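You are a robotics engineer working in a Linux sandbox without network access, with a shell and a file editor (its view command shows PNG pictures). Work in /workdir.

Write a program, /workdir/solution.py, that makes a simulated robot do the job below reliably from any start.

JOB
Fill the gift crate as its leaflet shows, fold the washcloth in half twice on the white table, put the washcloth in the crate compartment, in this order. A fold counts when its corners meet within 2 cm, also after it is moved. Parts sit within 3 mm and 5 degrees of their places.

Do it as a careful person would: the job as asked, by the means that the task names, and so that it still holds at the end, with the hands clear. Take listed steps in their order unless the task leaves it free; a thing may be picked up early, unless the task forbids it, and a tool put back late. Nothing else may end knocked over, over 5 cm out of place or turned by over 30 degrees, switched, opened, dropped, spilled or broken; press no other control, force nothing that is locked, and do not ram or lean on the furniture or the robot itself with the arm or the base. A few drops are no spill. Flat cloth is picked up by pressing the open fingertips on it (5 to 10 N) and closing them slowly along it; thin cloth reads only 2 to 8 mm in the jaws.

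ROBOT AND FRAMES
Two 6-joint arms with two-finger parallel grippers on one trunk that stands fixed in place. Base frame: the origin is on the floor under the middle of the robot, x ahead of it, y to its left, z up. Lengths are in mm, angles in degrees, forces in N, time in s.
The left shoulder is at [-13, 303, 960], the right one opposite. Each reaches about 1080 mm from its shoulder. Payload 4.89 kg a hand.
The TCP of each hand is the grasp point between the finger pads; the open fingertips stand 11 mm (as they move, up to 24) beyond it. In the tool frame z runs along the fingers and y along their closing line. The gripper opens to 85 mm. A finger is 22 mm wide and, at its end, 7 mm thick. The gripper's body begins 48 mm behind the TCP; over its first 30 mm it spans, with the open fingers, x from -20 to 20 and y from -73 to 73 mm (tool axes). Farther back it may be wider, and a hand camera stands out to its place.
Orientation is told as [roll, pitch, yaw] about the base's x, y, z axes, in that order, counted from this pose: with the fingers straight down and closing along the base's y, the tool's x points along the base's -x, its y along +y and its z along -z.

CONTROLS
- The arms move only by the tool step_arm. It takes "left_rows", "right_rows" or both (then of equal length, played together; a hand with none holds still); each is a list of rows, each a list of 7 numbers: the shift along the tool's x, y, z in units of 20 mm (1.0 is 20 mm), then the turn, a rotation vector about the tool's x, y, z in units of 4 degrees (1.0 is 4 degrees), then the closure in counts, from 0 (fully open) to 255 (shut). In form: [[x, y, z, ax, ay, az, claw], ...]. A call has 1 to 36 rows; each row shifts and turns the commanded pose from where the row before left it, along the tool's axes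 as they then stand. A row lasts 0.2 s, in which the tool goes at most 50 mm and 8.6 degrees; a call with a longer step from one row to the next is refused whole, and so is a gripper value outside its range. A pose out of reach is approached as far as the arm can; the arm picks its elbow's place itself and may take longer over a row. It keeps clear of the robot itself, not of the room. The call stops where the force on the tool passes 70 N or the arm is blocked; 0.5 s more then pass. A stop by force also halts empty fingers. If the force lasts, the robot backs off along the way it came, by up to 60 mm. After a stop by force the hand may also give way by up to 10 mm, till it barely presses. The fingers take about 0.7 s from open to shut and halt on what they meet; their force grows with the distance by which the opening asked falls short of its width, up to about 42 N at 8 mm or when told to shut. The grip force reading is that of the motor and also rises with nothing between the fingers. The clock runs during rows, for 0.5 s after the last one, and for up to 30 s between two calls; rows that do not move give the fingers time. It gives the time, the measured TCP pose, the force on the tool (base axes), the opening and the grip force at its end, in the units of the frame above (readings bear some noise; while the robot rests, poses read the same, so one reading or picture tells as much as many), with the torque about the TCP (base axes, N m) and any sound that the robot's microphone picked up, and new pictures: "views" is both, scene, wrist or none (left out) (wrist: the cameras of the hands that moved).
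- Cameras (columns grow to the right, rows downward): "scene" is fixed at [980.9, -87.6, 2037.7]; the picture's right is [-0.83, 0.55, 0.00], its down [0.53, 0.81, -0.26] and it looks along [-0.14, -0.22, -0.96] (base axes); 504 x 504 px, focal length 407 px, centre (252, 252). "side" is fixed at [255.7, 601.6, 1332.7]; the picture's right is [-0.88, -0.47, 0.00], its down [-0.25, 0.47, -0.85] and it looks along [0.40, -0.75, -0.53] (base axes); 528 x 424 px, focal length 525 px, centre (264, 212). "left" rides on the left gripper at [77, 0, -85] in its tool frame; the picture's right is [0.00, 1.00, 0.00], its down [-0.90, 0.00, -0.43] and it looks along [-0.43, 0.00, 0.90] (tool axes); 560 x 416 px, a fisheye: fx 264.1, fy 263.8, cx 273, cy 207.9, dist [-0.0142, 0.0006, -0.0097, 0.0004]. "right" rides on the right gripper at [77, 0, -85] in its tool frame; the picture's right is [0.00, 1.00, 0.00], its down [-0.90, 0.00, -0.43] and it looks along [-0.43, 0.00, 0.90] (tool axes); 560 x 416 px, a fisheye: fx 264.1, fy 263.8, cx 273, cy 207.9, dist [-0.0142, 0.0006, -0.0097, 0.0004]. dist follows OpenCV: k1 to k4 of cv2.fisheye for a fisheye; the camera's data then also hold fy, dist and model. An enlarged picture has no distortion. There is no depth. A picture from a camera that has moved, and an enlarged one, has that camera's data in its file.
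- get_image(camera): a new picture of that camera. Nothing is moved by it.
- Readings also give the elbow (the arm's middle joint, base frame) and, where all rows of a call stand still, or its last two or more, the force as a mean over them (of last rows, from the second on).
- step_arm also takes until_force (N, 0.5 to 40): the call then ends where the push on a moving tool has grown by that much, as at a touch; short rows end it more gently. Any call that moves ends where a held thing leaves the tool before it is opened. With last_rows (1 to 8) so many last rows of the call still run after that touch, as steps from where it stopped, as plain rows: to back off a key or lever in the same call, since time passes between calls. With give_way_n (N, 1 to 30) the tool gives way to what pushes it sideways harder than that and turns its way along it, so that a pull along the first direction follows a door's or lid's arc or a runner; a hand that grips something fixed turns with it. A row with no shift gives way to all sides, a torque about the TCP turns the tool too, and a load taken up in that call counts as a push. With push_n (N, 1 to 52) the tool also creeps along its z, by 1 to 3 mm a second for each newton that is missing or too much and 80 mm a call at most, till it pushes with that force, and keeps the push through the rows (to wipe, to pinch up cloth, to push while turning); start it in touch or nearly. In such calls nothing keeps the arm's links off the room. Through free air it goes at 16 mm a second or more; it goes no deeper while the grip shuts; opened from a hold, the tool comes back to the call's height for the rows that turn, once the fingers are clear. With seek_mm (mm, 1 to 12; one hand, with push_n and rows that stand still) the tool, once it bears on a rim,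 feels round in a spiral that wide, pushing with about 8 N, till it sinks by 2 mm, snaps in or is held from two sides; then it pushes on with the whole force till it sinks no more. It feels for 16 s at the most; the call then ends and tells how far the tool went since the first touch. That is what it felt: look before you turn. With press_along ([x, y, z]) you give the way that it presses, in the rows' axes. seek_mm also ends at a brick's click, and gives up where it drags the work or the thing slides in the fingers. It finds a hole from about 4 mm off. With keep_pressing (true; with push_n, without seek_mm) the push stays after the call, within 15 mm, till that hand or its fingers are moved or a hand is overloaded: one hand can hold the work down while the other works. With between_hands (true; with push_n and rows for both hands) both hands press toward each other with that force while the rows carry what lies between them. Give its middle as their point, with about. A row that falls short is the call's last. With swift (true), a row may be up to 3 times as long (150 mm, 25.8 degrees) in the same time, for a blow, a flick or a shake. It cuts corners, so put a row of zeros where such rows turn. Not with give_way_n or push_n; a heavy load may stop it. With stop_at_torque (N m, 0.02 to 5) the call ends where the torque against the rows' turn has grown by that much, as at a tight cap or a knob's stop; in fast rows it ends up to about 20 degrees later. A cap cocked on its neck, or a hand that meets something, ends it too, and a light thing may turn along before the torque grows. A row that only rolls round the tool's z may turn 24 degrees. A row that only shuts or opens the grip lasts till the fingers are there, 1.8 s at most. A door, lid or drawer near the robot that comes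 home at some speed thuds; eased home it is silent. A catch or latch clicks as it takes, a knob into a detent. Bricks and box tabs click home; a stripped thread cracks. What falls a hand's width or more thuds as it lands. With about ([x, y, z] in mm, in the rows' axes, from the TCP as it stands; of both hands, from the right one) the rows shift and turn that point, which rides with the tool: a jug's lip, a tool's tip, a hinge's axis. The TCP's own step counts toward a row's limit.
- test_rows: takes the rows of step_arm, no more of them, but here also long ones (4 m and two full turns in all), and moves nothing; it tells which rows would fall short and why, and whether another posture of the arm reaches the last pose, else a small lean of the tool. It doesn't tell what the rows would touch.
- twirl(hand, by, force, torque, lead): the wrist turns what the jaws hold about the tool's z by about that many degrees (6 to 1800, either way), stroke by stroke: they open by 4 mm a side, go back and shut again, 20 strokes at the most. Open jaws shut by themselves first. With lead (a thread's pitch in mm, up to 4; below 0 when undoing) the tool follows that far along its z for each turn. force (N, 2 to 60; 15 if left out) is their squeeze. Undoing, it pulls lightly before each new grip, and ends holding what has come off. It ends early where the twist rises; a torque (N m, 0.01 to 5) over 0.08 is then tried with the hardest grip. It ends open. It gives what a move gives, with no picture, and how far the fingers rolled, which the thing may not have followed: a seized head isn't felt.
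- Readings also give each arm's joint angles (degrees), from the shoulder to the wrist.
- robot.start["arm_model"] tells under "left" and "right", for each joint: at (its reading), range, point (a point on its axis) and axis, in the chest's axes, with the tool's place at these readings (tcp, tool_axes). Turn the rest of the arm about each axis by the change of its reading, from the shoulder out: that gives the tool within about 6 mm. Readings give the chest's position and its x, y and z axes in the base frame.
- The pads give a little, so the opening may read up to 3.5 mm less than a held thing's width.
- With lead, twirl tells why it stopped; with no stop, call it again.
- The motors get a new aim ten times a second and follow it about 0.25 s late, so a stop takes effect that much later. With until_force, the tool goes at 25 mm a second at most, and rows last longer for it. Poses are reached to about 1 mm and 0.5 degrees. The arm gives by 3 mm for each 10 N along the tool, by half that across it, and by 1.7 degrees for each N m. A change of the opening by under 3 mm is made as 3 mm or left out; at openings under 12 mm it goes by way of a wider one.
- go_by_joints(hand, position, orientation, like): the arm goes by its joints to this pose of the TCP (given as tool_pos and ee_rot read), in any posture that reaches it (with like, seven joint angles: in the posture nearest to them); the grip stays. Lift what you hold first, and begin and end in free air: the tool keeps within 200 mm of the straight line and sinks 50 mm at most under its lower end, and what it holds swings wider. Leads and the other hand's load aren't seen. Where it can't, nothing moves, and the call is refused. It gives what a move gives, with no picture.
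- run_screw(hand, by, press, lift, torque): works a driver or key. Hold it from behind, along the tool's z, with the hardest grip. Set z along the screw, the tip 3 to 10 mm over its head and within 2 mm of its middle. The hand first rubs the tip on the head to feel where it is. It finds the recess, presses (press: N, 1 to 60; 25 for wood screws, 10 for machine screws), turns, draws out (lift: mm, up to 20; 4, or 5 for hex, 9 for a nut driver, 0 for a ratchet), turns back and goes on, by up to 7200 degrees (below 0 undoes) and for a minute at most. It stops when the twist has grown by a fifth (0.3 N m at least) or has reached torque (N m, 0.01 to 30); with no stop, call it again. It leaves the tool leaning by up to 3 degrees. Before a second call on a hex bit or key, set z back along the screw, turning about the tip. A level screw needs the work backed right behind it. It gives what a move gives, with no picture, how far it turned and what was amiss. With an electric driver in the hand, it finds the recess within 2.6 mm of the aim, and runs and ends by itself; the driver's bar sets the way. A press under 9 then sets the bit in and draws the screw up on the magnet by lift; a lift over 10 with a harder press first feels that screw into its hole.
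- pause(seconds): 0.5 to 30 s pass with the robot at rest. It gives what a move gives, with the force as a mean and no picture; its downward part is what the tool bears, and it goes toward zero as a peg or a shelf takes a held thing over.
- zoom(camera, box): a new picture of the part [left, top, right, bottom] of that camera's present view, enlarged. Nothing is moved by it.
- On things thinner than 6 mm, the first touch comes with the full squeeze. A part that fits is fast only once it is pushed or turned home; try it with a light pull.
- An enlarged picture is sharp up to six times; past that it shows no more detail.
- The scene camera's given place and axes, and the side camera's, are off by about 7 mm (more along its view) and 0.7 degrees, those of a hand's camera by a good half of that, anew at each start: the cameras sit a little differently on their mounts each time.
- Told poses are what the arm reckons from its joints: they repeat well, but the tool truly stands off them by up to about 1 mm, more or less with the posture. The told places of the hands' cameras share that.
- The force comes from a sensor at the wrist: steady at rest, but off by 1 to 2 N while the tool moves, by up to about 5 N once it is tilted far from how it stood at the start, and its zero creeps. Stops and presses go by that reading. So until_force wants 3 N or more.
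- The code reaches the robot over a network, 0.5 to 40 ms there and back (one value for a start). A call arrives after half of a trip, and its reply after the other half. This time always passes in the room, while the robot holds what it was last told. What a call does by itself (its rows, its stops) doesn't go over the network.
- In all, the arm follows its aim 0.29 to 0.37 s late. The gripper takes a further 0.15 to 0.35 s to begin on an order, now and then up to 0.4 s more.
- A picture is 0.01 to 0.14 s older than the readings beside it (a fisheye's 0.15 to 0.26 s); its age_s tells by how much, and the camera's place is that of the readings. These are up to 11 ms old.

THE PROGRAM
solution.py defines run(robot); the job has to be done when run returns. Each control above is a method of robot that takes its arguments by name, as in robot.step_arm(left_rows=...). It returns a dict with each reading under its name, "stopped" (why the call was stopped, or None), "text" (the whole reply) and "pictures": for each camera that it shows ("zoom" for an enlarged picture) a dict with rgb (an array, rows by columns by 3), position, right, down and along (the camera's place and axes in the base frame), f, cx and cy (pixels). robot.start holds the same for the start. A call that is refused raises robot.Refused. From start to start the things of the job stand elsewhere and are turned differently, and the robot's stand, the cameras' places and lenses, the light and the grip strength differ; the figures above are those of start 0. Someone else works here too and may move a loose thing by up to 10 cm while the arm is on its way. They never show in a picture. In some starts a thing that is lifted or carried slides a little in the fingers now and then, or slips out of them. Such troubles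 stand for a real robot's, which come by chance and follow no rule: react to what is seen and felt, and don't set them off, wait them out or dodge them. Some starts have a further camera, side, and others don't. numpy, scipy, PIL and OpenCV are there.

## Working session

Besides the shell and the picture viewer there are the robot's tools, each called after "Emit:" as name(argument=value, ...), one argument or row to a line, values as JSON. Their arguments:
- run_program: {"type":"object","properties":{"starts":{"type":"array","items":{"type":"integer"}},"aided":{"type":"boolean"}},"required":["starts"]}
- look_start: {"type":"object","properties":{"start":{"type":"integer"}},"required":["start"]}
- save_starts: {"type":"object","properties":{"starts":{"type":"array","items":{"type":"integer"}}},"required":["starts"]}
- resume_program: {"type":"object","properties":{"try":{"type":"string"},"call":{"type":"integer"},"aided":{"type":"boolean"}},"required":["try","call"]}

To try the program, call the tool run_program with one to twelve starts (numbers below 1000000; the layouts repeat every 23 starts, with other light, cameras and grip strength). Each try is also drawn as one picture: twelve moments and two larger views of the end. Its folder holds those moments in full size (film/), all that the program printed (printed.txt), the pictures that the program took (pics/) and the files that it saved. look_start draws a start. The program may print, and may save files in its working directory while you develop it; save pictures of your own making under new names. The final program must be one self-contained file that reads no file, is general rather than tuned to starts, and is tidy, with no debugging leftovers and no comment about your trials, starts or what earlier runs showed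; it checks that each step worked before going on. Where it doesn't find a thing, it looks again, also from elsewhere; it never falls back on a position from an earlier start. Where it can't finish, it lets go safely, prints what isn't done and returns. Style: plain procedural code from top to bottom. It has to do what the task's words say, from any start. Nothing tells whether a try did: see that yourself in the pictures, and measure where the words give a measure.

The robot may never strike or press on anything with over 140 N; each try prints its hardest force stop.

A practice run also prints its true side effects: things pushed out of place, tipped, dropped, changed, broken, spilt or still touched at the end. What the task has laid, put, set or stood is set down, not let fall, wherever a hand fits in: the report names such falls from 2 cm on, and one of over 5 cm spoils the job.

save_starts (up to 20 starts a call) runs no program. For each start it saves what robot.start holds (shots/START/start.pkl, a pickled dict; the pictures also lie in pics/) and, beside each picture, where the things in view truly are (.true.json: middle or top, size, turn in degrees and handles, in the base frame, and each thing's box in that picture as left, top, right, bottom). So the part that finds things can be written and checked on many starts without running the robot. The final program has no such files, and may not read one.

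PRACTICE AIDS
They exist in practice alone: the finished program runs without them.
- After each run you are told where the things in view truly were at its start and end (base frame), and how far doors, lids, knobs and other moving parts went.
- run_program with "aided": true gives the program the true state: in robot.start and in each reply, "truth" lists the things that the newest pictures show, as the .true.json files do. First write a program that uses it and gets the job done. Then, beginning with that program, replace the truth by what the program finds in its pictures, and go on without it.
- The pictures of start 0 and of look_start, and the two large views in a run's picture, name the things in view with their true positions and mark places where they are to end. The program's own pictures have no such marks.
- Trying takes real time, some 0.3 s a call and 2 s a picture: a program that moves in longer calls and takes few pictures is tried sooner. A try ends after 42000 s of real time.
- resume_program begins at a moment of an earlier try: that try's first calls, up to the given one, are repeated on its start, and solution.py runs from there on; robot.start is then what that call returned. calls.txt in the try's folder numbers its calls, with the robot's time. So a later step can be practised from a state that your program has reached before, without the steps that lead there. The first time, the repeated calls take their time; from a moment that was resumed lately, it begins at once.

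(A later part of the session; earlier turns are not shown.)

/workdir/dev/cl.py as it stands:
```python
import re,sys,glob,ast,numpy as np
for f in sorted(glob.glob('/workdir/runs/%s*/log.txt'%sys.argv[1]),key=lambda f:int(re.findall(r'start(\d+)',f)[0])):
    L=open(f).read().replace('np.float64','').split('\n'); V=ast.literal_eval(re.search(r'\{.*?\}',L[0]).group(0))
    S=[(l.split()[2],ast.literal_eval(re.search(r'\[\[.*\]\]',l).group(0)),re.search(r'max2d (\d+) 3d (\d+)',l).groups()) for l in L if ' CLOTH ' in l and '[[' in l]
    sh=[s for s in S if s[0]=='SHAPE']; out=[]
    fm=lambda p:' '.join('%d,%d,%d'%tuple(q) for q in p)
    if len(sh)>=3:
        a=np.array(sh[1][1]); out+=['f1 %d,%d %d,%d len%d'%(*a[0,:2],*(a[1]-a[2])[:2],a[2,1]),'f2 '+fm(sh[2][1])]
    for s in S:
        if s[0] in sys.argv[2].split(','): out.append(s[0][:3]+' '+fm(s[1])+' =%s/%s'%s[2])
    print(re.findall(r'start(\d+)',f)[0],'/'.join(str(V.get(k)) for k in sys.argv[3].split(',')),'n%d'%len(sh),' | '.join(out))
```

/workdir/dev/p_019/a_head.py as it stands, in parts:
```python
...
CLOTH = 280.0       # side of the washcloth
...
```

```bash
cd /workdir/dev; cat > an3.py <<'E'
import re,sys,glob,ast,numpy as np
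rows=[]
for f in sorted(glob.glob('/workdir/runs/%s*/log.txt'%sys.argv[1]),key=lambda f:int(re.findall(r'start(\d+)',f)[0])):
    L=open(f).read().replace('np.float64','').split('\n'); K=int(re.findall(r'start(\d+)',f)[0])
    V=ast.literal_eval(re.search(r'\{.*?\}',L[0]).group(0))
    cur=None; pre=[]
    for l in L:
        if ' CYCLE ' in l:
            cur={'K':K,'par':list(map(int,l.split()[2:]))}; rows.append(cur)
        elif ' CLOTH ' in l and '[[' in l:
            tag=l.split()[2]; a=np.array(ast.literal_eval(re.search(r'\[\[.*\]\]',l).group(0))); c0=ast.literal_eval(re.search(r'\[[^\[\]]*\]',l).group(0))
            if cur is None:
                if tag=='SHAPE': pre.append(a)
            else:
                if tag=='PUSHED': cur.setdefault('first',a); cur['c0']=c0
                cur[tag]=a
        elif 'overhang' in l and cur is not None: cur['over']=int(l.split()[2])
        elif 'FAILED' in l or 'STIR' in l: print(K,l[:100])
    fm=lambda p:' '.join('%d,%d,%d'%tuple(q) for q in p)
    a=pre[-2]
    print(K,V['shear'],V['narrow'],V['deep'],V['short'],'n',len(pre),'f1 R %d,%d L %d,%d'%(*a[0,:2],*(a[1]-a[2])[:2]),'| f2',fm(pre[-1]))
print()
for r in sorted(rows,key=lambda r:r['par'][1:]):
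    if 'freed' not in r: print(r['K'],r['par'],'incomplete'); continue
    d=r['freed']-r['first']
    print(r['K'],r['par'],'ov',r.get('over'),r['c0'][0],'before',' '.join('%d,%d'%tuple(q[:2]) for q in r['first']),'| d',' '.join('%d,%d'%tuple(q[:2]) for q in d))
E
python3 an3.py 020
```

```text
115 7 14 17 44 n 4 f1 R 3,0 L 25,-12 | f2 0,-1,6 6,-10,10 -3,10,23
116 6 18 17 44 n 3 f1 R 1,3 L 2,-15 | f2 -1,-1,6 0,1,13 2,2,21
117 7 14 20 49 n 5 f1 R 10,-5 L 0,-12 | f2 3,-6,5 4,-6,18 5,3,25
118 6 18 20 49 n 3 f1 R 6,3 L 7,-12 | f2 1,1,6 9,-5,12 5,3,22
119 7 14 17 44 n 3 f1 R 9,-5 L 2,-13 | f2 1,-8,5 -1,-8,13 2,-1,20
120 6 18 17 44 n 4 f1 R 4,2 L 1,-13 | f2 1,2,6 4,-1,11 3,9,23
121 7 14 20 49 n 4 f1 R -1,1 L 7,-11 | f2 -1,2,5 0,-2,12 -1,9,20
122 6 18 20 49 n 4 f1 R 2,4 L 8,-10 | f2 0,2,6 4,-4,14 1,12,22
123 7 14 17 44 n 3 f1 R 7,-2 L 0,-12 | f2 -1,-3,6 1,-8,14 4,2,24
124 6 18 17 44 n 3 f1 R 3,2 L 0,-13 | f2 -2,0,5 -2,3,13 1,6,20
125 7 14 20 49 n 3 f1 R 0,0 L 0,-14 | f2 -2,-2,6 0,2,14 3,6,21
126 6 18 20 49 n 4 f1 R 1,3 L 12,-7 | f2 -4,3,5 2,-3,20 -2,13,22

116 [2, 0, 35, 40] ov 19 -16 before 9,-6 9,-5 5,2 | d 4,-4 2,-4 0,-1
123 [0, 0, 35, 40] ov 26 -21 before -1,-3 1,-8 4,2 | d 9,-5 5,-3 -2,2
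124 [3, 0, 35, 40] ov 34 -30 before 22,-13 20,-11 13,0 | d 6,-3 0,-4 -2,-1
125 [2, 0, 35, 40] ov 37 -25 before 13,-12 9,-9 5,2 | d 2,-2 -3,-2 -8,0
115 [2, 0, 45, 30] ov 30 -27 before 30,-18 42,-27 27,-7 | d 5,-5 9,-7 6,-6
118 [0, 0, 45, 30] ov 24 -15 before 1,1 9,-5 5,3 | d 28,-18 29,-18 23,-15
119 [3, 0, 45, 30] ov 36 -26 before 19,-14 14,-17 10,-2 | d 9,-2 11,-4 5,-2
120 [2, 0, 45, 30] ov 22 -9 before 0,-5 2,-6 -13,11 | d 23,-8 26,-9 22,-10
122 [3, 0, 45, 30] ov 38 -13 before -4,-5 -2,-7 -22,14 | d 17,-6 16,-6 15,-5
126 [2, 0, 45, 30] ov 35 -26 before 10,-9 13,-12 -1,9 | d 13,-8 15,-7 8,-6
117 [1, 0, 45, 40] ov 33 -23 before 8,-10 8,-11 8,1 | d -1,0 -3,2 -5,3
121 [3, 0, 45, 40] ov 32 -25 before 19,-13 18,-15 -1,3 | d 3,1 5,0 1,1
120 [1, 1, 35, 30] ov 36 -16 before -1,-3 2,-3 -6,11 | d 1,-2 0,-3 -7,0
122 [2, 1, 35, 30] ov 39 -15 before -2,-4 2,-7 -14,13 | d -2,-1 -4,0 -8,1
123 [3, 1, 35, 30] ov 39 -26 before 11,-12 8,-15 0,2 | d 1,-2 2,-2 -2,-1
126 [3, 1, 35, 30] ov 32 -28 before 23,-17 28,-19 7,3 | d 13,-10 13,-10 9,-10
116 [3, 1, 35, 40] ov 36 -28 before 13,-10 11,-9 5,1 | d 1,-2 -4,-1 -4,1
118 [1, 1, 35, 40] ov 31 -29 before 29,-17 38,-23 28,-12 | d 6,2 -1,2 -8,2
121 [0, 1, 35, 40] ov 27 -18 before -1,2 0,-2 -1,9 | d -1,-3 0,-3 -8,0
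125 [1, 1, 35, 40] ov 24 -20 before 5,-8 5,-4 4,5 | d 8,-4 4,-5 1,-3
115 [0, 1, 45, 30] ov 26 -13 before 0,-1 6,-10 -3,10 | d 19,-11 22,-13 19,-11
117 [3, 1, 45, 30] ov 23 -18 before 11,-12 7,-11 4,3 | d 8,-4 9,-4 10,-3
119 [1, 1, 45, 40] ov 28 -24 before 5,-10 3,-12 2,0 | d 6,0 3,0 0,2
124 [1, 1, 45, 40] ov 26 -24 before 2,-3 5,-1 3,6 | d 11,-5 8,-4 7,-2
115 [3, 2, 35, 30] ov 31 -28 before 35,-23 51,-34 33,-13 | d 2,6 -2,6 -5,4
117 [0, 2, 35, 30] ov 25 -18 before 3,-6 4,-6 5,3 | d 5,-4 4,-5 3,-2
119 [2, 2, 35, 30] ov 21 -19 before 11,-10 6,-12 2,2 | d 8,-4 8,-5 8,-4
122 [1, 2, 35, 30] ov 37 -18 before -2,-2 2,-5 -6,12 | d 0,-2 0,-2 -8,1
123 [1, 2, 35, 30] ov 38 -23 before 8,-8 6,-11 2,4 | d 0,0 -2,0 -3,0
125 [3, 2, 35, 30] ov 20 -15 before 15,-14 6,-11 -3,2 | d 9,-5 5,-5 4,-3
116 [0, 2, 35, 40] ov 29 -23 before -1,-1 0,1 2,2 | d 3,-2 4,-5 0,-1
118 [3, 2, 45, 30] ov 31 -28 before 48,-15 42,-21 22,-9 | d 10,0 16,0 11,0
120 [3, 2, 45, 30] ov 31 -27 before 23,-13 28,-15 9,1 | d 17,-21 16,-21 16,-22
121 [1, 2, 45, 40] ov 34 -16 before -2,-1 0,-5 -9,9 | d 1,-3 0,-2 -6,1
124 [0, 2, 45, 40] ov 29 -24 before -2,0 -2,3 1,6 | d 4,-3 7,-4 2,0
126 [0, 2, 45, 40] ov 21 -14 before -4,3 2,-3 -2,13 | d 2,-3 4,-3 -1,0
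123 [2, 3, 35, 30] ov 20 -16 before 8,-8 4,-11 -1,4 | d 3,-4 4,-4 1,-2
125 [0, 3, 35, 30] ov 29 -22 before -2,-2 0,2 3,6 | d 7,-6 5,-6 1,-1
117 [2, 3, 35, 40] ov 27 -22 before 7,-10 5,-9 3,4 | d 4,-2 2,-2 1,-1
118 [2, 3, 35, 40] ov 32 -28 before 35,-15 37,-21 20,-10 | d 13,0 5,0 2,1
120 [0, 3, 35, 40] ov 27 -17 before 1,2 4,-1 3,9 | d -2,-5 -2,-2 -9,2
121 [2, 3, 35, 40] ov 34 -15 before -1,-4 0,-7 -15,10 | d 20,-9 18,-8 14,-7
122 [0, 3, 35, 40] ov 26 -17 before 0,2 4,-4 1,12 | d -2,-4 -2,-1 -7,0
126 [1, 3, 35, 40] ov 36 -22 before -2,0 6,-6 -3,13 | d 12,-9 7,-6 2,-4
115 [1, 3, 45, 30] ov 30 -25 before 19,-12 28,-23 16,-1 | d 11,-6 14,-4 11,-6
124 [2, 3, 45, 30] ov 34 -28 before 13,-8 13,-5 10,4 | d 9,-5 7,-6 3,-4
116 [1, 3, 45, 40] ov 25 -23 before 2,-3 4,-4 2,1 | d 7,-3 5,-1 3,1
119 [0, 3, 45, 40] ov 28 -23 before 1,-8 -1,-8 2,-1 | d 4,-2 4,-4 0,1
```

```bash
cd /workdir/dev; cat >> an3.py <<'E'
print()
import collections
G=collections.defaultdict(list)
for r in rows:
    if 'freed' in r:
        G[tuple(r['par'][2:])].append([(r[s]-r['first'])[0,:2] for s in ('PUSHED','clamped','laid','opened','freed')])
        G['R%d'%r['par'][1]].append([(r[s]-r['first'])[0,:2] for s in ('PUSHED','clamped','laid','opened','freed')]) if r['par'][2:]!=[45,30] else None
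for k in sorted(G,key=str):
    a=np.array(G[k]); print(k,len(a),'mean',a.mean(0).round(0).tolist(),'sd',a.std(0)[:,0].round(1).tolist())
for k in ((35,40),(45,40),(35,30),(45,30)):
    print(k,' | '.join(' '.join('%d'%v for v in np.array(x)[:,0]) for x in G[k]))
E
python3 an3.py 020 | tail -14; python3 cl.py 019 END cl,rl
```

```text
119 [0, 3, 45, 40] ov 28 -23 before 1,-8 -1,-8 2,-1 | d 4,-2 4,-4 0,1

(35, 30) 12 mean [[-2.0, -0.0], [-3.0, -3.0], [1.0, -4.0], [1.0, -3.0], [4.0, -3.0]] sd [2.0, 7.5, 8.2, 5.5, 4.3]
(35, 40) 15 mean [[-2.0, 0.0], [-1.0, -3.0], [3.0, -5.0], [1.0, -4.0], [6.0, -3.0]] sd [1.7, 3.8, 5.2, 6.0, 5.9]
(45, 30) 12 mean [[-3.0, 0.0], [-2.0, -2.0], [3.0, -6.0], [4.0, -5.0], [14.0, -8.0]] sd [2.3, 6.4, 14.2, 11.1, 6.5]
(45, 40) 9 mean [[-2.0, 0.0], [0.0, -2.0], [5.0, -5.0], [4.0, -4.0], [4.0, -2.0]] sd [2.0, 1.6, 6.3, 4.1, 3.3]
R0 6 mean [[-3.0, 0.0], [-1.0, -3.0], [1.0, -4.0], [0.0, -4.0], [4.0, -2.0]] sd [2.1, 2.3, 3.6, 3.1, 3.1]
R1 10 mean [[-2.0, 0.0], [-1.0, -3.0], [2.0, -4.0], [0.0, -3.0], [4.0, -3.0]] sd [1.2, 2.9, 4.5, 4.5, 4.9]
R2 10 mean [[-2.0, -0.0], [-2.0, -2.0], [3.0, -5.0], [2.0, -4.0], [3.0, -2.0]] sd [2.0, 8.1, 9.8, 6.2, 3.0]
R3 10 mean [[-2.0, 0.0], [-0.0, -3.0], [4.0, -5.0], [3.0, -4.0], [7.0, -4.0]] sd [1.9, 4.1, 6.2, 6.4, 6.5]
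(35, 40) -2 1 3 2 3 | -1 -2 2 0 4 | -3 1 0 -4 1 | -4 -1 5 2 4 | 0 -5 -5 -8 6 | -2 -10 -7 -9 13 | -6 1 -1 -1 -2 | -2 1 1 1 -1 | -1 1 12 14 20 | -4 2 0 -1 -2 | -1 0 5 7 9 | -4 -6 2 0 6 | -1 -2 7 6 8 | -3 1 4 0 2 | 0 7 13 11 12
(45, 40) 0 -1 7 4 7 | -7 0 0 -1 -1 | -2 -2 2 3 4 | -2 -1 2 3 6 | -2 3 3 2 1 | -2 0 -6 -3 3 | -1 2 6 5 4 | 0 1 11 7 11 | -1 2 17 12 2
(35, 30) -2 -26 -22 -13 2 | -7 -1 9 7 5 | 0 -1 0 3 8 | -4 2 3 3 1 | -3 2 5 2 0 | -3 4 3 1 -2 | -5 -2 -4 -2 0 | 0 -2 -1 -1 3 | -2 -1 -3 -2 1 | -2 1 10 9 7 | -1 -3 9 5 9 | -1 -6 -2 -4 13
(45, 30) -5 1 16 14 19 | -6 0 -3 -3 11 | -5 -18 -24 -20 5 | -3 0 7 3 8 | -1 0 13 14 28 | -4 -14 -27 -13 10 | -7 2 3 2 9 | 0 1 17 15 23 | -3 -2 5 14 17 | 0 3 19 16 17 | -1 1 6 4 9 | -2 1 3 2 13
92 45/40 n3 f1 8,-1 1,-7 len275 | f2 -1,-2,6 1,-10,16 0,5,23 | END 3,-6,5 6,-13,16 2,4,21 =17/21
93 45/40 n3 f1 5,1 3,-12 len276 | f2 1,-1,6 2,-3,17 2,7,23 | END 2,-3,6 6,-6,16 1,8,22 =15/23
94 45/40 n11 f1 129,-156 253,47 len-90 | f2 178,-10,6 286,65,9 118,29,10 | END 39,-37,-1 9,-8,19 30,-20,19 =54/54
95 45/40 n3 f1 11,4 8,-10 len275 | f2 4,3,6 6,-5,14 1,6,22 | END 27,-10,5 26,-17,12 11,-2,18 =31/33
96 35/35 n3 f1 8,-1 3,-8 len275 | f2 -1,-1,6 0,-5,18 0,8,23 | END 2,-4,5 5,-7,18 2,9,23 =16/25
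97 35/35 n3 f1 5,3 3,-10 len276 | f2 0,0,6 2,-4,17 0,10,22 | END 2,-4,5 7,-8,15 1,10,21 =19/23
98 35/35 n3 f1 5,-3 -1,-9 len275 | f2 1,-5,7 2,-9,17 3,3,23 | END 1,-7,7 6,-12,16 3,4,22 =16/23
99 35/35 n3 f1 5,2 3,-10 len275 | f2 -1,0,6 3,-8,14 4,6,23 | END -1,-3,6 5,-8,14 -1,8,21 =17/22
100 45/40 n24 f1 60,4 245,17 len-30 | f2 60,4,68 322,-13,88 77,-30,81 | END 7,-13,1 -12,8,9 -30,13,3 =45/45
101 45/40 n3 f1 3,5 0,-12 len276 | f2 -1,1,6 1,-7,13 1,4,21 | END 6,-5,5 6,-11,14 -1,5,21 =17/22
102 45/40 n3 f1 9,-3 -1,-9 len276 | f2 1,-4,6 1,-5,18 2,8,24 | END 5,-10,5 6,-12,16 3,5,22 =17/23
103 45/40 n3 f1 17,-3 -1,-20 len273 | f2 18,-4,6 1,9,26 7,12,37 | END 30,-21,7 13,-4,14 11,0,21 =37/37
```

```bash
cd /workdir/dev; cat > an4.py <<'E'
import re,sys,glob,ast,numpy as np
out=[]
for run in sys.argv[1:]:
  for f in sorted(glob.glob('/workdir/runs/%s*/log.txt'%run)):
    L=open(f).read().replace('np.float64','').split('\n'); K=int(re.findall(r'start(\d+)',f)[0])
    for i,l in enumerate(L):
        if ' CLOTH END' in l or ' CLOTH SHAPE' in l:
            o=L[i+1] if 'END' in l else L[i-1]
            m=re.search(r'oblong \[ *([\d.]+) +([\d.]+) *\] ([\d.]+)',o)
            if not m or 'max2d' not in l: continue
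            s=[float(x) for x in m.groups()]
            if max(s[:2])<190: out.append((l.split()[2],int(re.search(r'max2d (\d+)',l).group(1)),s,K))
for tag in ('END','SHAPE'):
    print(tag,' | '.join('%d: %d %d %.2f'%(m,*s) for t,m,s,K in sorted(out,key=lambda x:x[1]) if t==tag))
E
python3 an4.py 019 020; cat p/h_clothsee.py
```

```text
END 15: 147 143 0.93 | 16: 145 144 0.92 | 16: 146 147 0.91 | 17: 148 145 0.93 | 17: 147 145 0.91 | 17: 147 148 0.91 | 17: 145 145 0.93 | 19: 151 147 0.90 | 19: 146 141 0.95 | 22: 149 148 0.92 | 25: 161 144 0.88 | 30: 152 146 0.92 | 30: 149 149 0.91 | 31: 158 145 0.89 | 31: 150 144 0.94 | 32: 159 142 0.90 | 33: 164 152 0.86 | 37: 155 143 0.90 | 45: 158 165 0.86 | 50: 163 149 0.85 | 54: 157 152 0.86 | 56: 174 150 0.85 | 57: 175 143 0.85 | 62: 186 145 0.82
SHAPE 4: 145 144 0.95 | 6: 148 143 0.95 | 7: 145 139 0.96 | 8: 144 150 0.93 | 9: 148 148 0.92 | 9: 150 140 0.95 | 9: 144 141 0.96 | 10: 146 146 0.93 | 10: 154 146 0.91 | 10: 148 144 0.94 | 10: 147 149 0.91 | 11: 147 150 0.93 | 11: 156 144 0.93 | 11: 147 145 0.93 | 12: 153 146 0.92 | 12: 145 152 0.92 | 12: 146 151 0.93 | 13: 147 148 0.92 | 13: 144 148 0.92 | 13: 151 145 0.93 | 14: 146 149 0.92 | 14: 149 149 0.91 | 14: 155 147 0.90 | 15: 147 152 0.90 | 15: 148 148 0.93 | 15: 151 150 0.93 | 15: 161 142 0.91 | 16: 157 146 0.92 | 16: 155 146 0.93 | 16: 149 148 0.92 | 16: 154 149 0.92 | 16: 151 149 0.93 | 16: 152 149 0.90 | 17: 153 148 0.91 | 17: 156 145 0.94 | 18: 157 146 0.93 | 19: 154 149 0.92 | 19: 153 151 0.93 | 21: 156 147 0.88 | 21: 150 143 0.93 | 21: 155 149 0.92 | 22: 147 153 0.90 | 23: 152 148 0.94 | 23: 156 147 0.94 | 24: 160 151 0.89 | 24: 153 148 0.93 | 25: 154 151 0.92 | 26: 154 152 0.92 | 26: 157 148 0.93 | 26: 166 146 0.89 | 29: 157 150 0.92 | 32: 160 150 0.92 | 34: 162 154 0.89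 | 36: 170 153 0.85 | 43: 177 152 0.87 | 44: 175 151 0.86 | 50: 160 161 0.84 | 50: 178 156 0.83 | 50: 181 155 0.85 | 61: 178 157 0.83 | 111: 174 135 0.79

# ---------------------------------------------------------------- seeing the cloth

def outline_of(view, height):
    """The cloth's outline at that height over the table: counter-clockwise, with a point each millimetre."""
    grid, share = plan_view(view, 'cloth', world['crate'][:3, 3] + [-60, 300, 0], (300, 450), height, 1)
    mask = cv2.morphologyEx(np.uint8(cv2.GaussianBlur(share, (0, 0), 1) > 0.5), cv2.MORPH_OPEN, np.ones((5, 5)))
    contours = [each for each in cv2.findContours(mask, cv2.RETR_EXTERNAL, cv2.CHAIN_APPROX_NONE)[0] if cv2.contourArea(each) > 2000]
    if not contours:
        return None
    points = grid[0, 0, :2] + max(contours, key=cv2.contourArea)[::-1, 0]
    points = gaussian_filter1d(points, 1.5, axis=0, mode='wrap')
    length = np.cumsum(np.linalg.norm(points - np.roll(points, 1, axis=0), axis=1))
    along = np.arange(0, length[-1])
    return np.column_stack([*(np.interp(along, length, each, period=length[-1]) for each in points.T), 0 * along + TABLE + height])


def straight(points):
    """The line through a run of points: its middle, its direction, and how far the points stray from it."""
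    middle = points.mean(0)
    way = np.linalg.svd(points - middle, full_matrices=False)[2][0]
    return middle, way * np.sign(way @ (points[-1] - points[0])), np.std(np.cross(points - middle, way)[:, 2])


def corners_of(view):
    """The corners of the cloth's outline, with the edges toward either hand and a merit for being square and flat."""
    outline = outline_of(view, 4)
    if outline is None:
        return []
    ahead, behind = (unit(np.roll(outline, shift, axis=0) - outline) for shift in (-14, 14))
    sharpness = np.where(np.cross(ahead, behind)[:, 2] > 0, (ahead * behind).sum(1), -1)
    corners = []
    for index in np.flatnonzero((sharpness > -0.6) & (sharpness == maximum_filter1d(sharpness, 25, mode='wrap'))):
        runs = [outline.take(index + sign * np.arange(5, 29), axis=0, mode='wrap') for sign in (1, -1)]
        (a, right, stray), (b, left, other_stray) = map(straight, runs)
        beside = np.vstack([runs[0] - 6 * left, runs[1] - 6 * right])
        if np.cross(right, left)[2] < 0.5 or not in_sight(view, beside).all():
            continue
        point = a + right * np.cross(b - a, left)[2] / np.cross(right, left)[2]
        inside = point + np.mgrid[6:42:2, 6:42:2].T @ np.array([right, left])
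        shade = np.log(sample(view['tones'], project(view, inside))[..., 0])
        flaws = [abs(right @ left) * 2, stray + other_stray, np.linalg.norm(point - outline[index]) / 5, 25 * np.hypot(*np.gradient(shade)).mean()]
        corners.append({'point': point, 'left': left, 'right': right, 'merit': -sum(flaws), 'outline': outline})
    return corners


def corner_near(view, point, span):
    """The best corner within span of a point, if there is a fair one."""
    near = [each for each in corners_of(view) if np.linalg.norm(each['point'] - point) < span and each['merit'] > -5]
    return max(near, key=lambda each: each['merit'] - np.linalg.norm(each['point'] - point) / 15, default=None)


def best_pair(rights, lefts):
    """The two corners, for the right and the left hand, that are most likely the ends of one edge."""
    def merit(pair):
        right, left = pair
        length = np.linalg.norm(left['point'] - right['point'])
        way = (left['point'] - right['point']) / length
        bulge = np.cross(way, left['outline'] - left['point'])[:, 2].max()
        return (right['merit'] + left['merit'] + 3 * (right['left'] - left['right']) @ way + 4 * way[1]
                - max(180 - length, length - CLOTH, 0) / 10 - bulge / 12)

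    pairs = [(right, left) for right in rights for left in lefts if np.linalg.norm(right['point'] - left['point']) > 120]
    return max(pairs, key=merit, default=None)


def oblong_of(view, height):
    """The rectangle round the cloth: its pose with x pointing away from the robot, its size, and how well it is filled."""
    outline = outline_of(view, height)
    if outline is None:
        return None, np.zeros(2), 0.0
    yaw = wrapped(cv2.minAreaRect(np.float32(outline[:, :2]))[2], 90)
    pose = placed([*outline[:, :2].mean(0), TABLE], (0, 0, yaw))
    local = carried(np.linalg.inv(pose), outline)[:, :2]
    low, high = local.min(0), local.max(0)
    return pose @ placed([*(low + high) / 2, 0]), high - low, cv2.contourArea(np.float32(local)) / np.prod(high - low)


def open_corner(view, pose, size, side):
    """Where the open side of the doubled cloth meets its left (1) or right (-1) end, if that is to be seen."""
    outline = outline_of(view, 6)
    if outline is None:
        return None
    outline = outline[in_sight(view, outline - 5 * pose[:3, 0] + 5 * side * pose[:3, 1])]
    x, y = (carried(np.linalg.inv(pose), outline)[:, :2] * [1, -side] + size / 2).T
    on_side, on_end = x[(np.abs(y - 36) < 18) & (np.abs(x) < 25)], y[(np.abs(x - 28) < 18) & (np.abs(y) < 25)]
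    if min(len(on_side), len(on_end)) < 12:
        return None
    return carried(pose, [np.median(on_side) - size[0] / 2, side * (size[1] / 2 - np.median(on_end)), 0])
```

```bash
cd /workdir/dev; cat p/a_head.py p/b_geom.py p/c_move.py p/d_see.py
```

```text
"""Fills the gift crate, folds the washcloth twice and lays it into the crate's compartment.

A hand's pose is [x, y, z, yaw, roll, tilt]: the TCP, the heading across the closing line, and the leans about that
heading and about the closing line. A thing's pose is a 4 x 4 matrix with its origin in the middle of its foot.
"""
import cv2
import numpy as np
from scipy.ndimage import gaussian_filter1d, maximum_filter1d
from scipy.spatial.transform import Rotation

HANDS = ('left', 'right')
SIDE = {'left': 1, 'right': -1}
UP = np.array([0.0, 0.0, 1.0])
RISE = np.array([0.0, 0.0, 1.0, 0.0, 0.0, 0.0])
DOWN = np.diag([-1.0, 1.0, -1.0])
TABLE = 740.0       # height of the white table
WALL = 322.0        # the room's wall runs this far to the right of the crate's middle
CLOTH = 280.0       # side of the washcloth
STRETCH = 785.0     # longest span from shoulder to wrist that is planned with

# The parts in the leaflet's order: size, height at which each is gripped, and its seat in the crate's axes.
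SIZE = {'dish': (90, 56, 20), 'soap': (72, 45, 25), 'jar': (42, 42, 56), 'tablet': (48, 48, 24), 'vial': (26, 26, 64)}
GRIP_AT = {'dish': 15, 'soap': 17, 'jar': 38, 'tablet': 17, 'vial': 37}
SEAT = {'dish': (-40, -74, 12), 'jar': (46, -60, 12), 'tablet': (46, -132, 12), 'vial': (-40, -148, 12)}
DRUMS = {'jar': ((0, 44, 21), (44, 55.4, 20.7)), 'tablet': ((0, 23.4, 23.8),), 'vial': ((0, 44, 13), (52, 64, 9))}

# The crate's walls, divider, insert and floor: x from, to, y from, to, and height.
CRATE = ((-100, -94, -180, 180, 34), (94, 100, -180, 180, 34), (-100, 100, -180, -174, 34), (-100, 100, 174, 180, 34),
         (-94, 94, -20, -15, 26), (-94, 94, -174, -20, 20), (-94, 94, -15, 174, 6))

# Colours against the white of the table: hue from, to, and least strength.
COLOUR = {'dish': (-62, -25, 0.22), 'soap': (-88, -65, 0.3), 'jar': (50, 95, 0.11), 'tablet': (10, 42, 0.22),
          'vial': (-168, -125, 0.16), 'crate': (-69, -46, 0.15), 'cloth': (160, 195, 0.22)}

chance = np.random.default_rng(0)
aim = {}            # pose that each hand was last sent to
jaws = {}           # commanded opening of each hand
now = {}            # newest readings
mount = {}          # how each camera sits off its told pose
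white = {}          # what white looks like to each camera
wood = {}           # how red the crate's wood looks to each camera
table = {}          # where the table's front edge and the wall beside it run
world = {}          # pose of each thing as last seen
seated = {}         # pose, in the crate's axes, of each part that sits in its seat


# ---------------------------------------------------------------- geometry

def unit(v):
    return v / np.maximum(np.linalg.norm(v, axis=-1, keepdims=True), 1e-9)


def heading(v):
    return np.degrees(np.arctan2(v[1], v[0]))


def toward(angle):
    return np.array([np.cos(np.radians(angle)), np.sin(np.radians(angle)), 0.0])


def wrapped(angle, period=360):
    return (angle + period / 2) % period - period / 2


def placed(position, turn=(0, 0, 0)):
    """The 4 x 4 matrix of a position and a rotation vector in degrees."""
    matrix = np.eye(4)
    matrix[:3, :3] = Rotation.from_rotvec(turn, degrees=True).as_matrix()
    matrix[:3, 3] = position
    return matrix


def carried(matrix, points):
    return np.asarray(points, float) @ matrix[:3, :3].T + matrix[:3, 3]


def frame(pose):
    matrix = placed(pose[:3])
    matrix[:3, :3] = Rotation.from_euler('ZXY', [pose[3], pose[4], -pose[5]], degrees=True).as_matrix() @ DOWN
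    return matrix


def pose_of(matrix):
    yaw, roll, pitch = Rotation.from_matrix(matrix[:3, :3] @ DOWN).as_euler('ZXY', degrees=True)
    return np.array([*matrix[:3, 3], yaw, roll, -pitch])


def tip_length(width):
    return np.interp(width, [0, 20, 40, 60, 85], [24, 23.6, 22, 18.5, 11])


def tip_pose(point, yaw, roll=0, tilt=0, width=0):
    """The pose that has the middle between the fingertips at the point."""
    pose = np.array([*point, yaw, roll, tilt], float)
    pose[:3] -= tip_length(width) * frame(pose)[:3, 2]
    return pose


def hand_points(width):
    """Points on the skin of the fingers, the gripper's body and its camera, in tool axes."""
    tip = tip_length(width)
    fingers = [(x * half, side * (width / 2 + y * thick), tip - back)
               for back, half, thick in ((0, 11, 8), (5, 11, 10), (16, 11, 12), (28, 13, 16), (38, 14, 22), (50, 20, 32))
               for x in (-1, 0, 1) for y in (0, 1) for side in (-1, 1)]
    body = [(x * deep, y * wide, z) for z, deep, wide in ((-48, 20, 66), (-78, 38, 66), (-120, 42, 42))
            for x in (-1, 0, 1) for y in (-1, -0.5, 0, 0.5, 1)]
    camera = [(x, y, z) for x in (55, 100) for y in (-24, 0, 24) for z in (-72, -115)]
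    return np.array(fingers + body + camera)


OPEN_HAND = hand_points(70)


def arm_layout(hand, pose):
    """For a pose: the span from shoulder to wrist, the last joint's angle, the gap to the wall, and the forearm's end."""
    tool = frame(pose)
    shoulder = np.array([60.0, 420.0 * SIDE[hand], 960.0])
    wrist = tool[:3, 3] - 242 * tool[:3, 2]
    swing = heading(wrist - shoulder) + SIDE[hand] * np.degrees(np.arcsin(134 / np.hypot(*(wrist - shoulder)[:2])))
    across = toward(swing + 90)
    forearm = wrist - 100 * unit(np.cross(tool[:3, 2], across)) + SIDE[hand] * 134 * across
    rightmost = min(forearm[1] - 70, wrist[1] - 62, carried(tool, OPEN_HAND)[:, 1].min())
    gap = rightmost - world['crate'][1, 3] + WALL if 'crate' in world else np.inf
    return np.linalg.norm(forearm - shoulder), swing - pose[3], gap, forearm


def reachable(hand, pose):
    span, last_joint, gap, forearm = arm_layout(hand, pose)
    off_table = forearm[2] > TABLE + 110 or forearm[0] < table['front'] - 60
    return span < STRETCH and abs(last_joint) < 165 and gap > 0 and off_table

# ---------------------------------------------------------------- motion

def measured(hand):
    turn = Rotation.from_euler('xyz', now[hand + '_ee_rot'], degrees=True).as_matrix() @ DOWN
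    matrix = placed(now[hand + '_tool_pos'])
    matrix[:3, :3] = turn
    return matrix


def here(hand):
    pose = pose_of(measured(hand))
    pose[3] = aim[hand][3] + wrapped(pose[3] - aim[hand][3])
    return pose


def downward(hand):
    return [float(value) for value in -measured(hand)[2, :3]]


def closure(width):
    return float(np.clip((85 - width) * 3, 0, 255))


def rows_through(hand, poses):
    rows, before = [], measured(hand)
    for pose in poses:
        step = np.linalg.inv(before) @ frame(pose)
        turn = Rotation.from_matrix(step[:3, :3]).as_rotvec(degrees=True)
        rows.append([*map(float, step[:3, 3] / 20), *map(float, turn / 4), closure(jaws[hand])])
        before = frame(pose)
    return rows


def in_bounds(hand, pose):
    """The pose, shifted where need be so that the arm reaches it and stays off the wall."""
    pose = np.array(pose, float)
    for _ in range(3):
        span, _, gap, _ = arm_layout(hand, pose)
        pose[:2] -= max(0, span - STRETCH - 18) * unit(pose[:2] - [60, 420 * SIDE[hand]])
        pose[1] += max(0, -gap)
    return pose


def move(robot, *legs, step=40, width=None, **options):
    """Moves the hands through legs of the form {hand: pose}. Tells whether they got there without a stop."""
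    hands = list(legs[0])
    ways = {hand: [here(hand)] for hand in hands}
    for leg in legs:
        begin = {hand: ways[hand][-1] for hand in hands}
        change = np.array([leg[hand] - begin[hand] for hand in hands])
        count = max(np.linalg.norm(change[:, :3], axis=1).max() / step, np.linalg.norm(change[:, 3:], axis=1).max() / 7)
        count = max(1, int(np.ceil(count)))
        for hand, total in zip(hands, change):
            ways[hand] += [in_bounds(hand, begin[hand] + total * (i + 1) / count) for i in range(count)]
    if width is not None:
        jaws.update({hand: width for hand in hands})
    for first in range(1, len(ways[hands[0]]), 36):
        chunk = {hand: ways[hand][first:first + 36] for hand in hands}
        now.update(robot.step_arm(**{hand + '_rows': rows_through(hand, chunk[hand]) for hand in hands}, **options))
        aim.update({hand: chunk[hand][-1] for hand in hands})
        astray = any(np.linalg.norm(here(hand)[:3] - aim[hand][:3]) > 20 for hand in hands)
        LOG('move', [(h[0], aim[h].round(1).tolist(), (here(h) - aim[h]).round(1).tolist(), now[h + '_force'], now[h + '_moment'], now[h + '_grip_width']) for h in hands], (now['stopped'] or '')[:70], 'ASTRAY' * astray, NOISE())
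        if now['stopped'] or astray:
            return False
    return True


def grip(robot, hands, width):
    jaws.update({hand: width for hand in hands})
    now.update(robot.step_arm(**{hand + '_rows': [[0, 0, 0, 0, 0, 0, closure(width)]] * 3 for hand in hands}))
    LOG('grip', width, [(now[h + '_grip_width'], now[h + '_grip_force'], now[h + '_force']) for h in hands], NOISE())

# ---------------------------------------------------------------- pictures

def view_of(picture, name):
    """A picture with its camera's told pose, its colours and edges, and the state of the hand that took it."""
    view = dict(picture, name=name, told=placed(picture['position']))
    view['told'][:3, :3] = np.transpose([picture['right'], picture['down'], picture['along']])
    if name in HANDS:
        view.update(tool=measured(name), width=now[name + '_grip_width'])
    rgb = cv2.GaussianBlur(picture['rgb'].astype(np.float32), (0, 0), 0.6) + 4
    if name not in white:
        pixels = rgb[::3, ::3][rgb[::3, ::3].max(2) < 250]
        white[name] = np.median(pixels[pixels.min(1) > np.percentile(pixels.min(1), 75)], axis=0)
    rgb /= white[name]
    red, blue = np.log(rgb[..., 0] / rgb[..., 1]), np.log(rgb[..., 2] / rgb[..., 1])
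    view.update(hue=np.degrees(np.arctan2(blue, red)), strength=np.hypot(red, blue) * (rgb.max(2) > 0.16))
    view['red'] = cv2.GaussianBlur(red, (0, 0), 1)
    if name not in wood and coloured(view, 'crate').mean() > 0.02:
        wood[name] = np.median(red[coloured(view, 'crate') > 0])
    root = np.sqrt(rgb)
    view['tones'] = np.dstack([root.mean(2), 2 * (root[..., 0] - root[..., 1]), 2 * (root[..., 2] - root[..., 1])])
    return view


def look(robot, name):
    if name in HANDS:
        robot.pause(seconds=0.5)
    now.update(robot.get_image(camera=name))
    return view_of(now['pictures'][name], name)


def covered(view, points):
    """The pixels that a convex thing with these points covers."""
    outline = cv2.convexHull(np.int32(project(view, points).round()))
    return cv2.fillConvexPoly(np.zeros(view['hue'].shape, np.uint8), outline, 1) > 0


def coloured(view, name):
    """Where the picture shows a thing's colour. The crate's shaded walls look like the dish, so they are left out."""
    low, high, least = COLOUR[name]
    mask = ((view['hue'] - low) % 360 < high - low) & (view['strength'] > least)
    if name == 'dish':
        crate = covered(view, carried(world['crate'], np.vstack([oblong(-102, 102, -182, 182, z, 20) for z in (0, 34)])[:, :3]))
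        floor = covered(view, carried(world['crate'], oblong(-88, 88, -168, 168, 12, 20)[:, :3]))
        mask &= view['red'] > wood[view['name']] * np.where(floor, 1.35, np.where(crate, np.inf, 1.0))
    return mask.astype(np.float32)


def eye(view):
    return view['told'] @ mount.get(view['name'], np.eye(4))


def project(view, points):
    x, y, z = np.moveaxis(carried(np.linalg.inv(eye(view)), points), -1, 0)
    if 'dist' in view:
        radius = np.hypot(x, y) + 1e-9
        angle = np.minimum(np.arctan2(radius, z), 1.4)
        scale = angle * np.polyval([*view['dist'][::-1], 1], angle ** 2) / radius
    else:
        scale = 1 / np.maximum(z, 1)
    return np.stack([view['cx'] + view['f'] * x * scale, view['cy'] + view.get('fy', view['f']) * y * scale], -1)


def sample(image, pixels):
    flat = pixels.reshape(-1, pixels.shape[-2], 2).astype(np.float32)
    values = cv2.remap(image, flat[..., 0], flat[..., 1], cv2.INTER_LINEAR)
    return values.reshape(pixels.shape[:-1] + image.shape[2:])


def in_sight(view, points):
    """Which points lie inside the picture and not behind the camera's own gripper."""
    pixels = project(view, points)
    height, width = view['rgb'].shape[:2]
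    seen = (np.abs(pixels - [width / 2, height / 2]) < [width / 2 - 5, height / 2 - 5]).all(-1)
    if 'dist' in view:
        seen &= np.linalg.norm(pixels - [view['cx'], view['cy']], axis=-1) < view['f']
    if 'tool' in view:
        to_tool = np.linalg.inv(view['tool'])
        origin = carried(to_tool, eye(view)[:3, 3])
        rays = carried(to_tool, points) - origin
        for plane in (12, 0, -12):
            share = (plane - origin[0]) / np.minimum(rays[..., 0], -1e-6)
            y, z = origin[1] + share * rays[..., 1], origin[2] + share * rays[..., 2]
            finger = (np.abs(y) > view['width'] / 2 - 1) & (z < tip_length(view['width']) + 2)
            finger &= np.abs(y) < view['width'] / 2 + 14 + 0.9 * (tip_length(view['width']) - z)
            seen &= ~((share < 1.02) & (finger | (z < -36)))
    return seen


# ---------------------------------------------------------------- shapes, as edge points with a direction each

def line(a, b, pitch):
    a, b = np.array(a, float), np.array(b, float)
    count = max(2, int(np.linalg.norm(b - a) / pitch))
    points = a + (b - a) * ((np.arange(count) + 0.5) / count)[:, None]
    return np.hstack([points, np.tile(unit(b - a), (count, 1))])


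def oblong(x0, x1, y0, y1, z, pitch):
    corners = [(x0, y0, z), (x1, y0, z), (x1, y1, z), (x0, y1, z)]
    return np.vstack([line(corners[i - 1], corners[i], pitch) for i in range(4)])


def ring(x, y, z, radius, pitch):
    count = int(2 * np.pi * radius / pitch)
    angle = 2 * np.pi * np.arange(count) / count
    cos, sin = np.cos(angle), np.sin(angle)
    return np.column_stack([x + radius * cos, y + radius * sin, z + 0 * cos, -sin, cos, 0 * cos])


def box_edges(x, y, height, origin, outline_only):
    """The edges of a box that can be seen from the origin."""
    centre, half = np.array([0, 0, height / 2]), np.array([x, y, height]) / 2
    edges = []
    for i, j, k in ((0, 1, 2), (1, 2, 0), (2, 0, 1)):
        for a in (-1, 1):
            for b in (-1, 1):
                faces = int(a * (origin - centre)[i] > half[i]) + int(b * (origin - centre)[j] > half[j])
                if faces == 1 or faces == 2 and not outline_only:
                    middle = centre + a * half * np.eye(3)[i] + b * half * np.eye(3)[j]
                    edges.append(line(middle - (half[k] - 2) * np.eye(3)[k], middle + (half[k] - 2) * np.eye(3)[k], 3))
    return np.vstack(edges)


def drum_edges(drums, origin):
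    """The edges of stacked cylinders (bottom, top, radius) that can be seen from the origin."""
    edges = []
    distance = np.hypot(*origin[:2])
    for drum in drums:
        bottom, top, radius = drum
        low, high = ring(0, 0, bottom, radius, 2.5), ring(0, 0, top, radius, 2.5)
        near = low[:, :2] @ origin[:2] > radius ** 2
        if drum is drums[-1]:
            shown = near | (origin[2] > top)
        else:
            shown = ~near & (origin[2] > top)
            for z in drums[-1][:2]:
                ray = high[:, :2] + (origin[:2] - high[:, :2]) * (z - top) / max(origin[2] - top, 1)
                shown &= np.hypot(*ray.T) > drums[-1][2] + 1
        edges += [low[near | (bottom == 0 > origin[2])], high[shown]]
        if distance > radius * 1.2:
            for side in (-1, 1):
                foot = radius * toward(heading(origin) + side * np.degrees(np.arccos(radius / distance)))
                edges.append(line(foot + UP * bottom, foot + UP * top, 2.5 * np.linalg.norm(origin) / distance))
    return np.vstack(edges)


def edges_of(name, origin):
    """A thing's edges in its own axes, as far as they can be seen from the origin."""
    if name in DRUMS:
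        return drum_edges(DRUMS[name], origin)
    if name == 'soap':
        return box_edges(70.6, 43.6, 24.2, origin, True)
    if name == 'dish':
        return np.vstack([box_edges(90, 56, 20, origin, False), oblong(-37, 37, -23.5, 23.5, 20, 3)])
    pockets = [ring(*SEAT[part][:2], 20, SIZE[part][0] / 2 + 1, 5) for part in DRUMS]
    return np.vstack([oblong(-100, 100, -180, 180, 34, 9), oblong(-94, 94, -174, 174, 34, 9), oblong(-69, -11, -120, -28, 20, 5),
                      line((-90, -20, 26), (90, -20, 26), 9), line((-90, -15, 26), (90, -15, 26), 9), *pockets])


def skin_of(name, origin):
    """Points on a thing that show its colour to the origin."""
    if name in ('jar', 'vial'):
        points = np.vstack([ring(0, 0, z, SIZE[name][0] / 2, 5) for z in (3, 8, 36, 41)])[:, :3]
        points = points[unit(origin - points) @ UP < 0.985]
        points = points[np.einsum('ij,ij->i', unit(points * [1, 1, 0]), unit(origin - points)) > 0.17]
        shoulder = ring(0, 0, 46, 12, 3)[:, :3]
        return points if name == 'jar' else np.vstack([points, shoulder[shoulder[:, :2] @ origin[:2] > 0]])
    x, y, height = (200, 360, 20) if name == 'crate' else SIZE[name]
    share = 0.33 if name == 'tablet' else 0.42
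    return np.array([(a * x * share, b * y * share, height) for a in np.linspace(-1, 1, 5) for b in np.linspace(-1, 1, 5)])


def finger_edges(width):
    """The outline of both open fingertips as the hand's camera sees it, in tool axes."""
    edges = []
    for side in (-1, 1):
        inner, outer, tip = side * width / 2, side * (width / 2 + 6), tip_length(width)
        edges += [line((11, inner + side, tip), (11, outer, tip), 0.8), line((10, inner, tip), (-10, inner, tip), 1.5),
                  line((-11, inner, tip - 2), (-11, inner, tip - 30), 2)]
    return np.vstack(edges)
```

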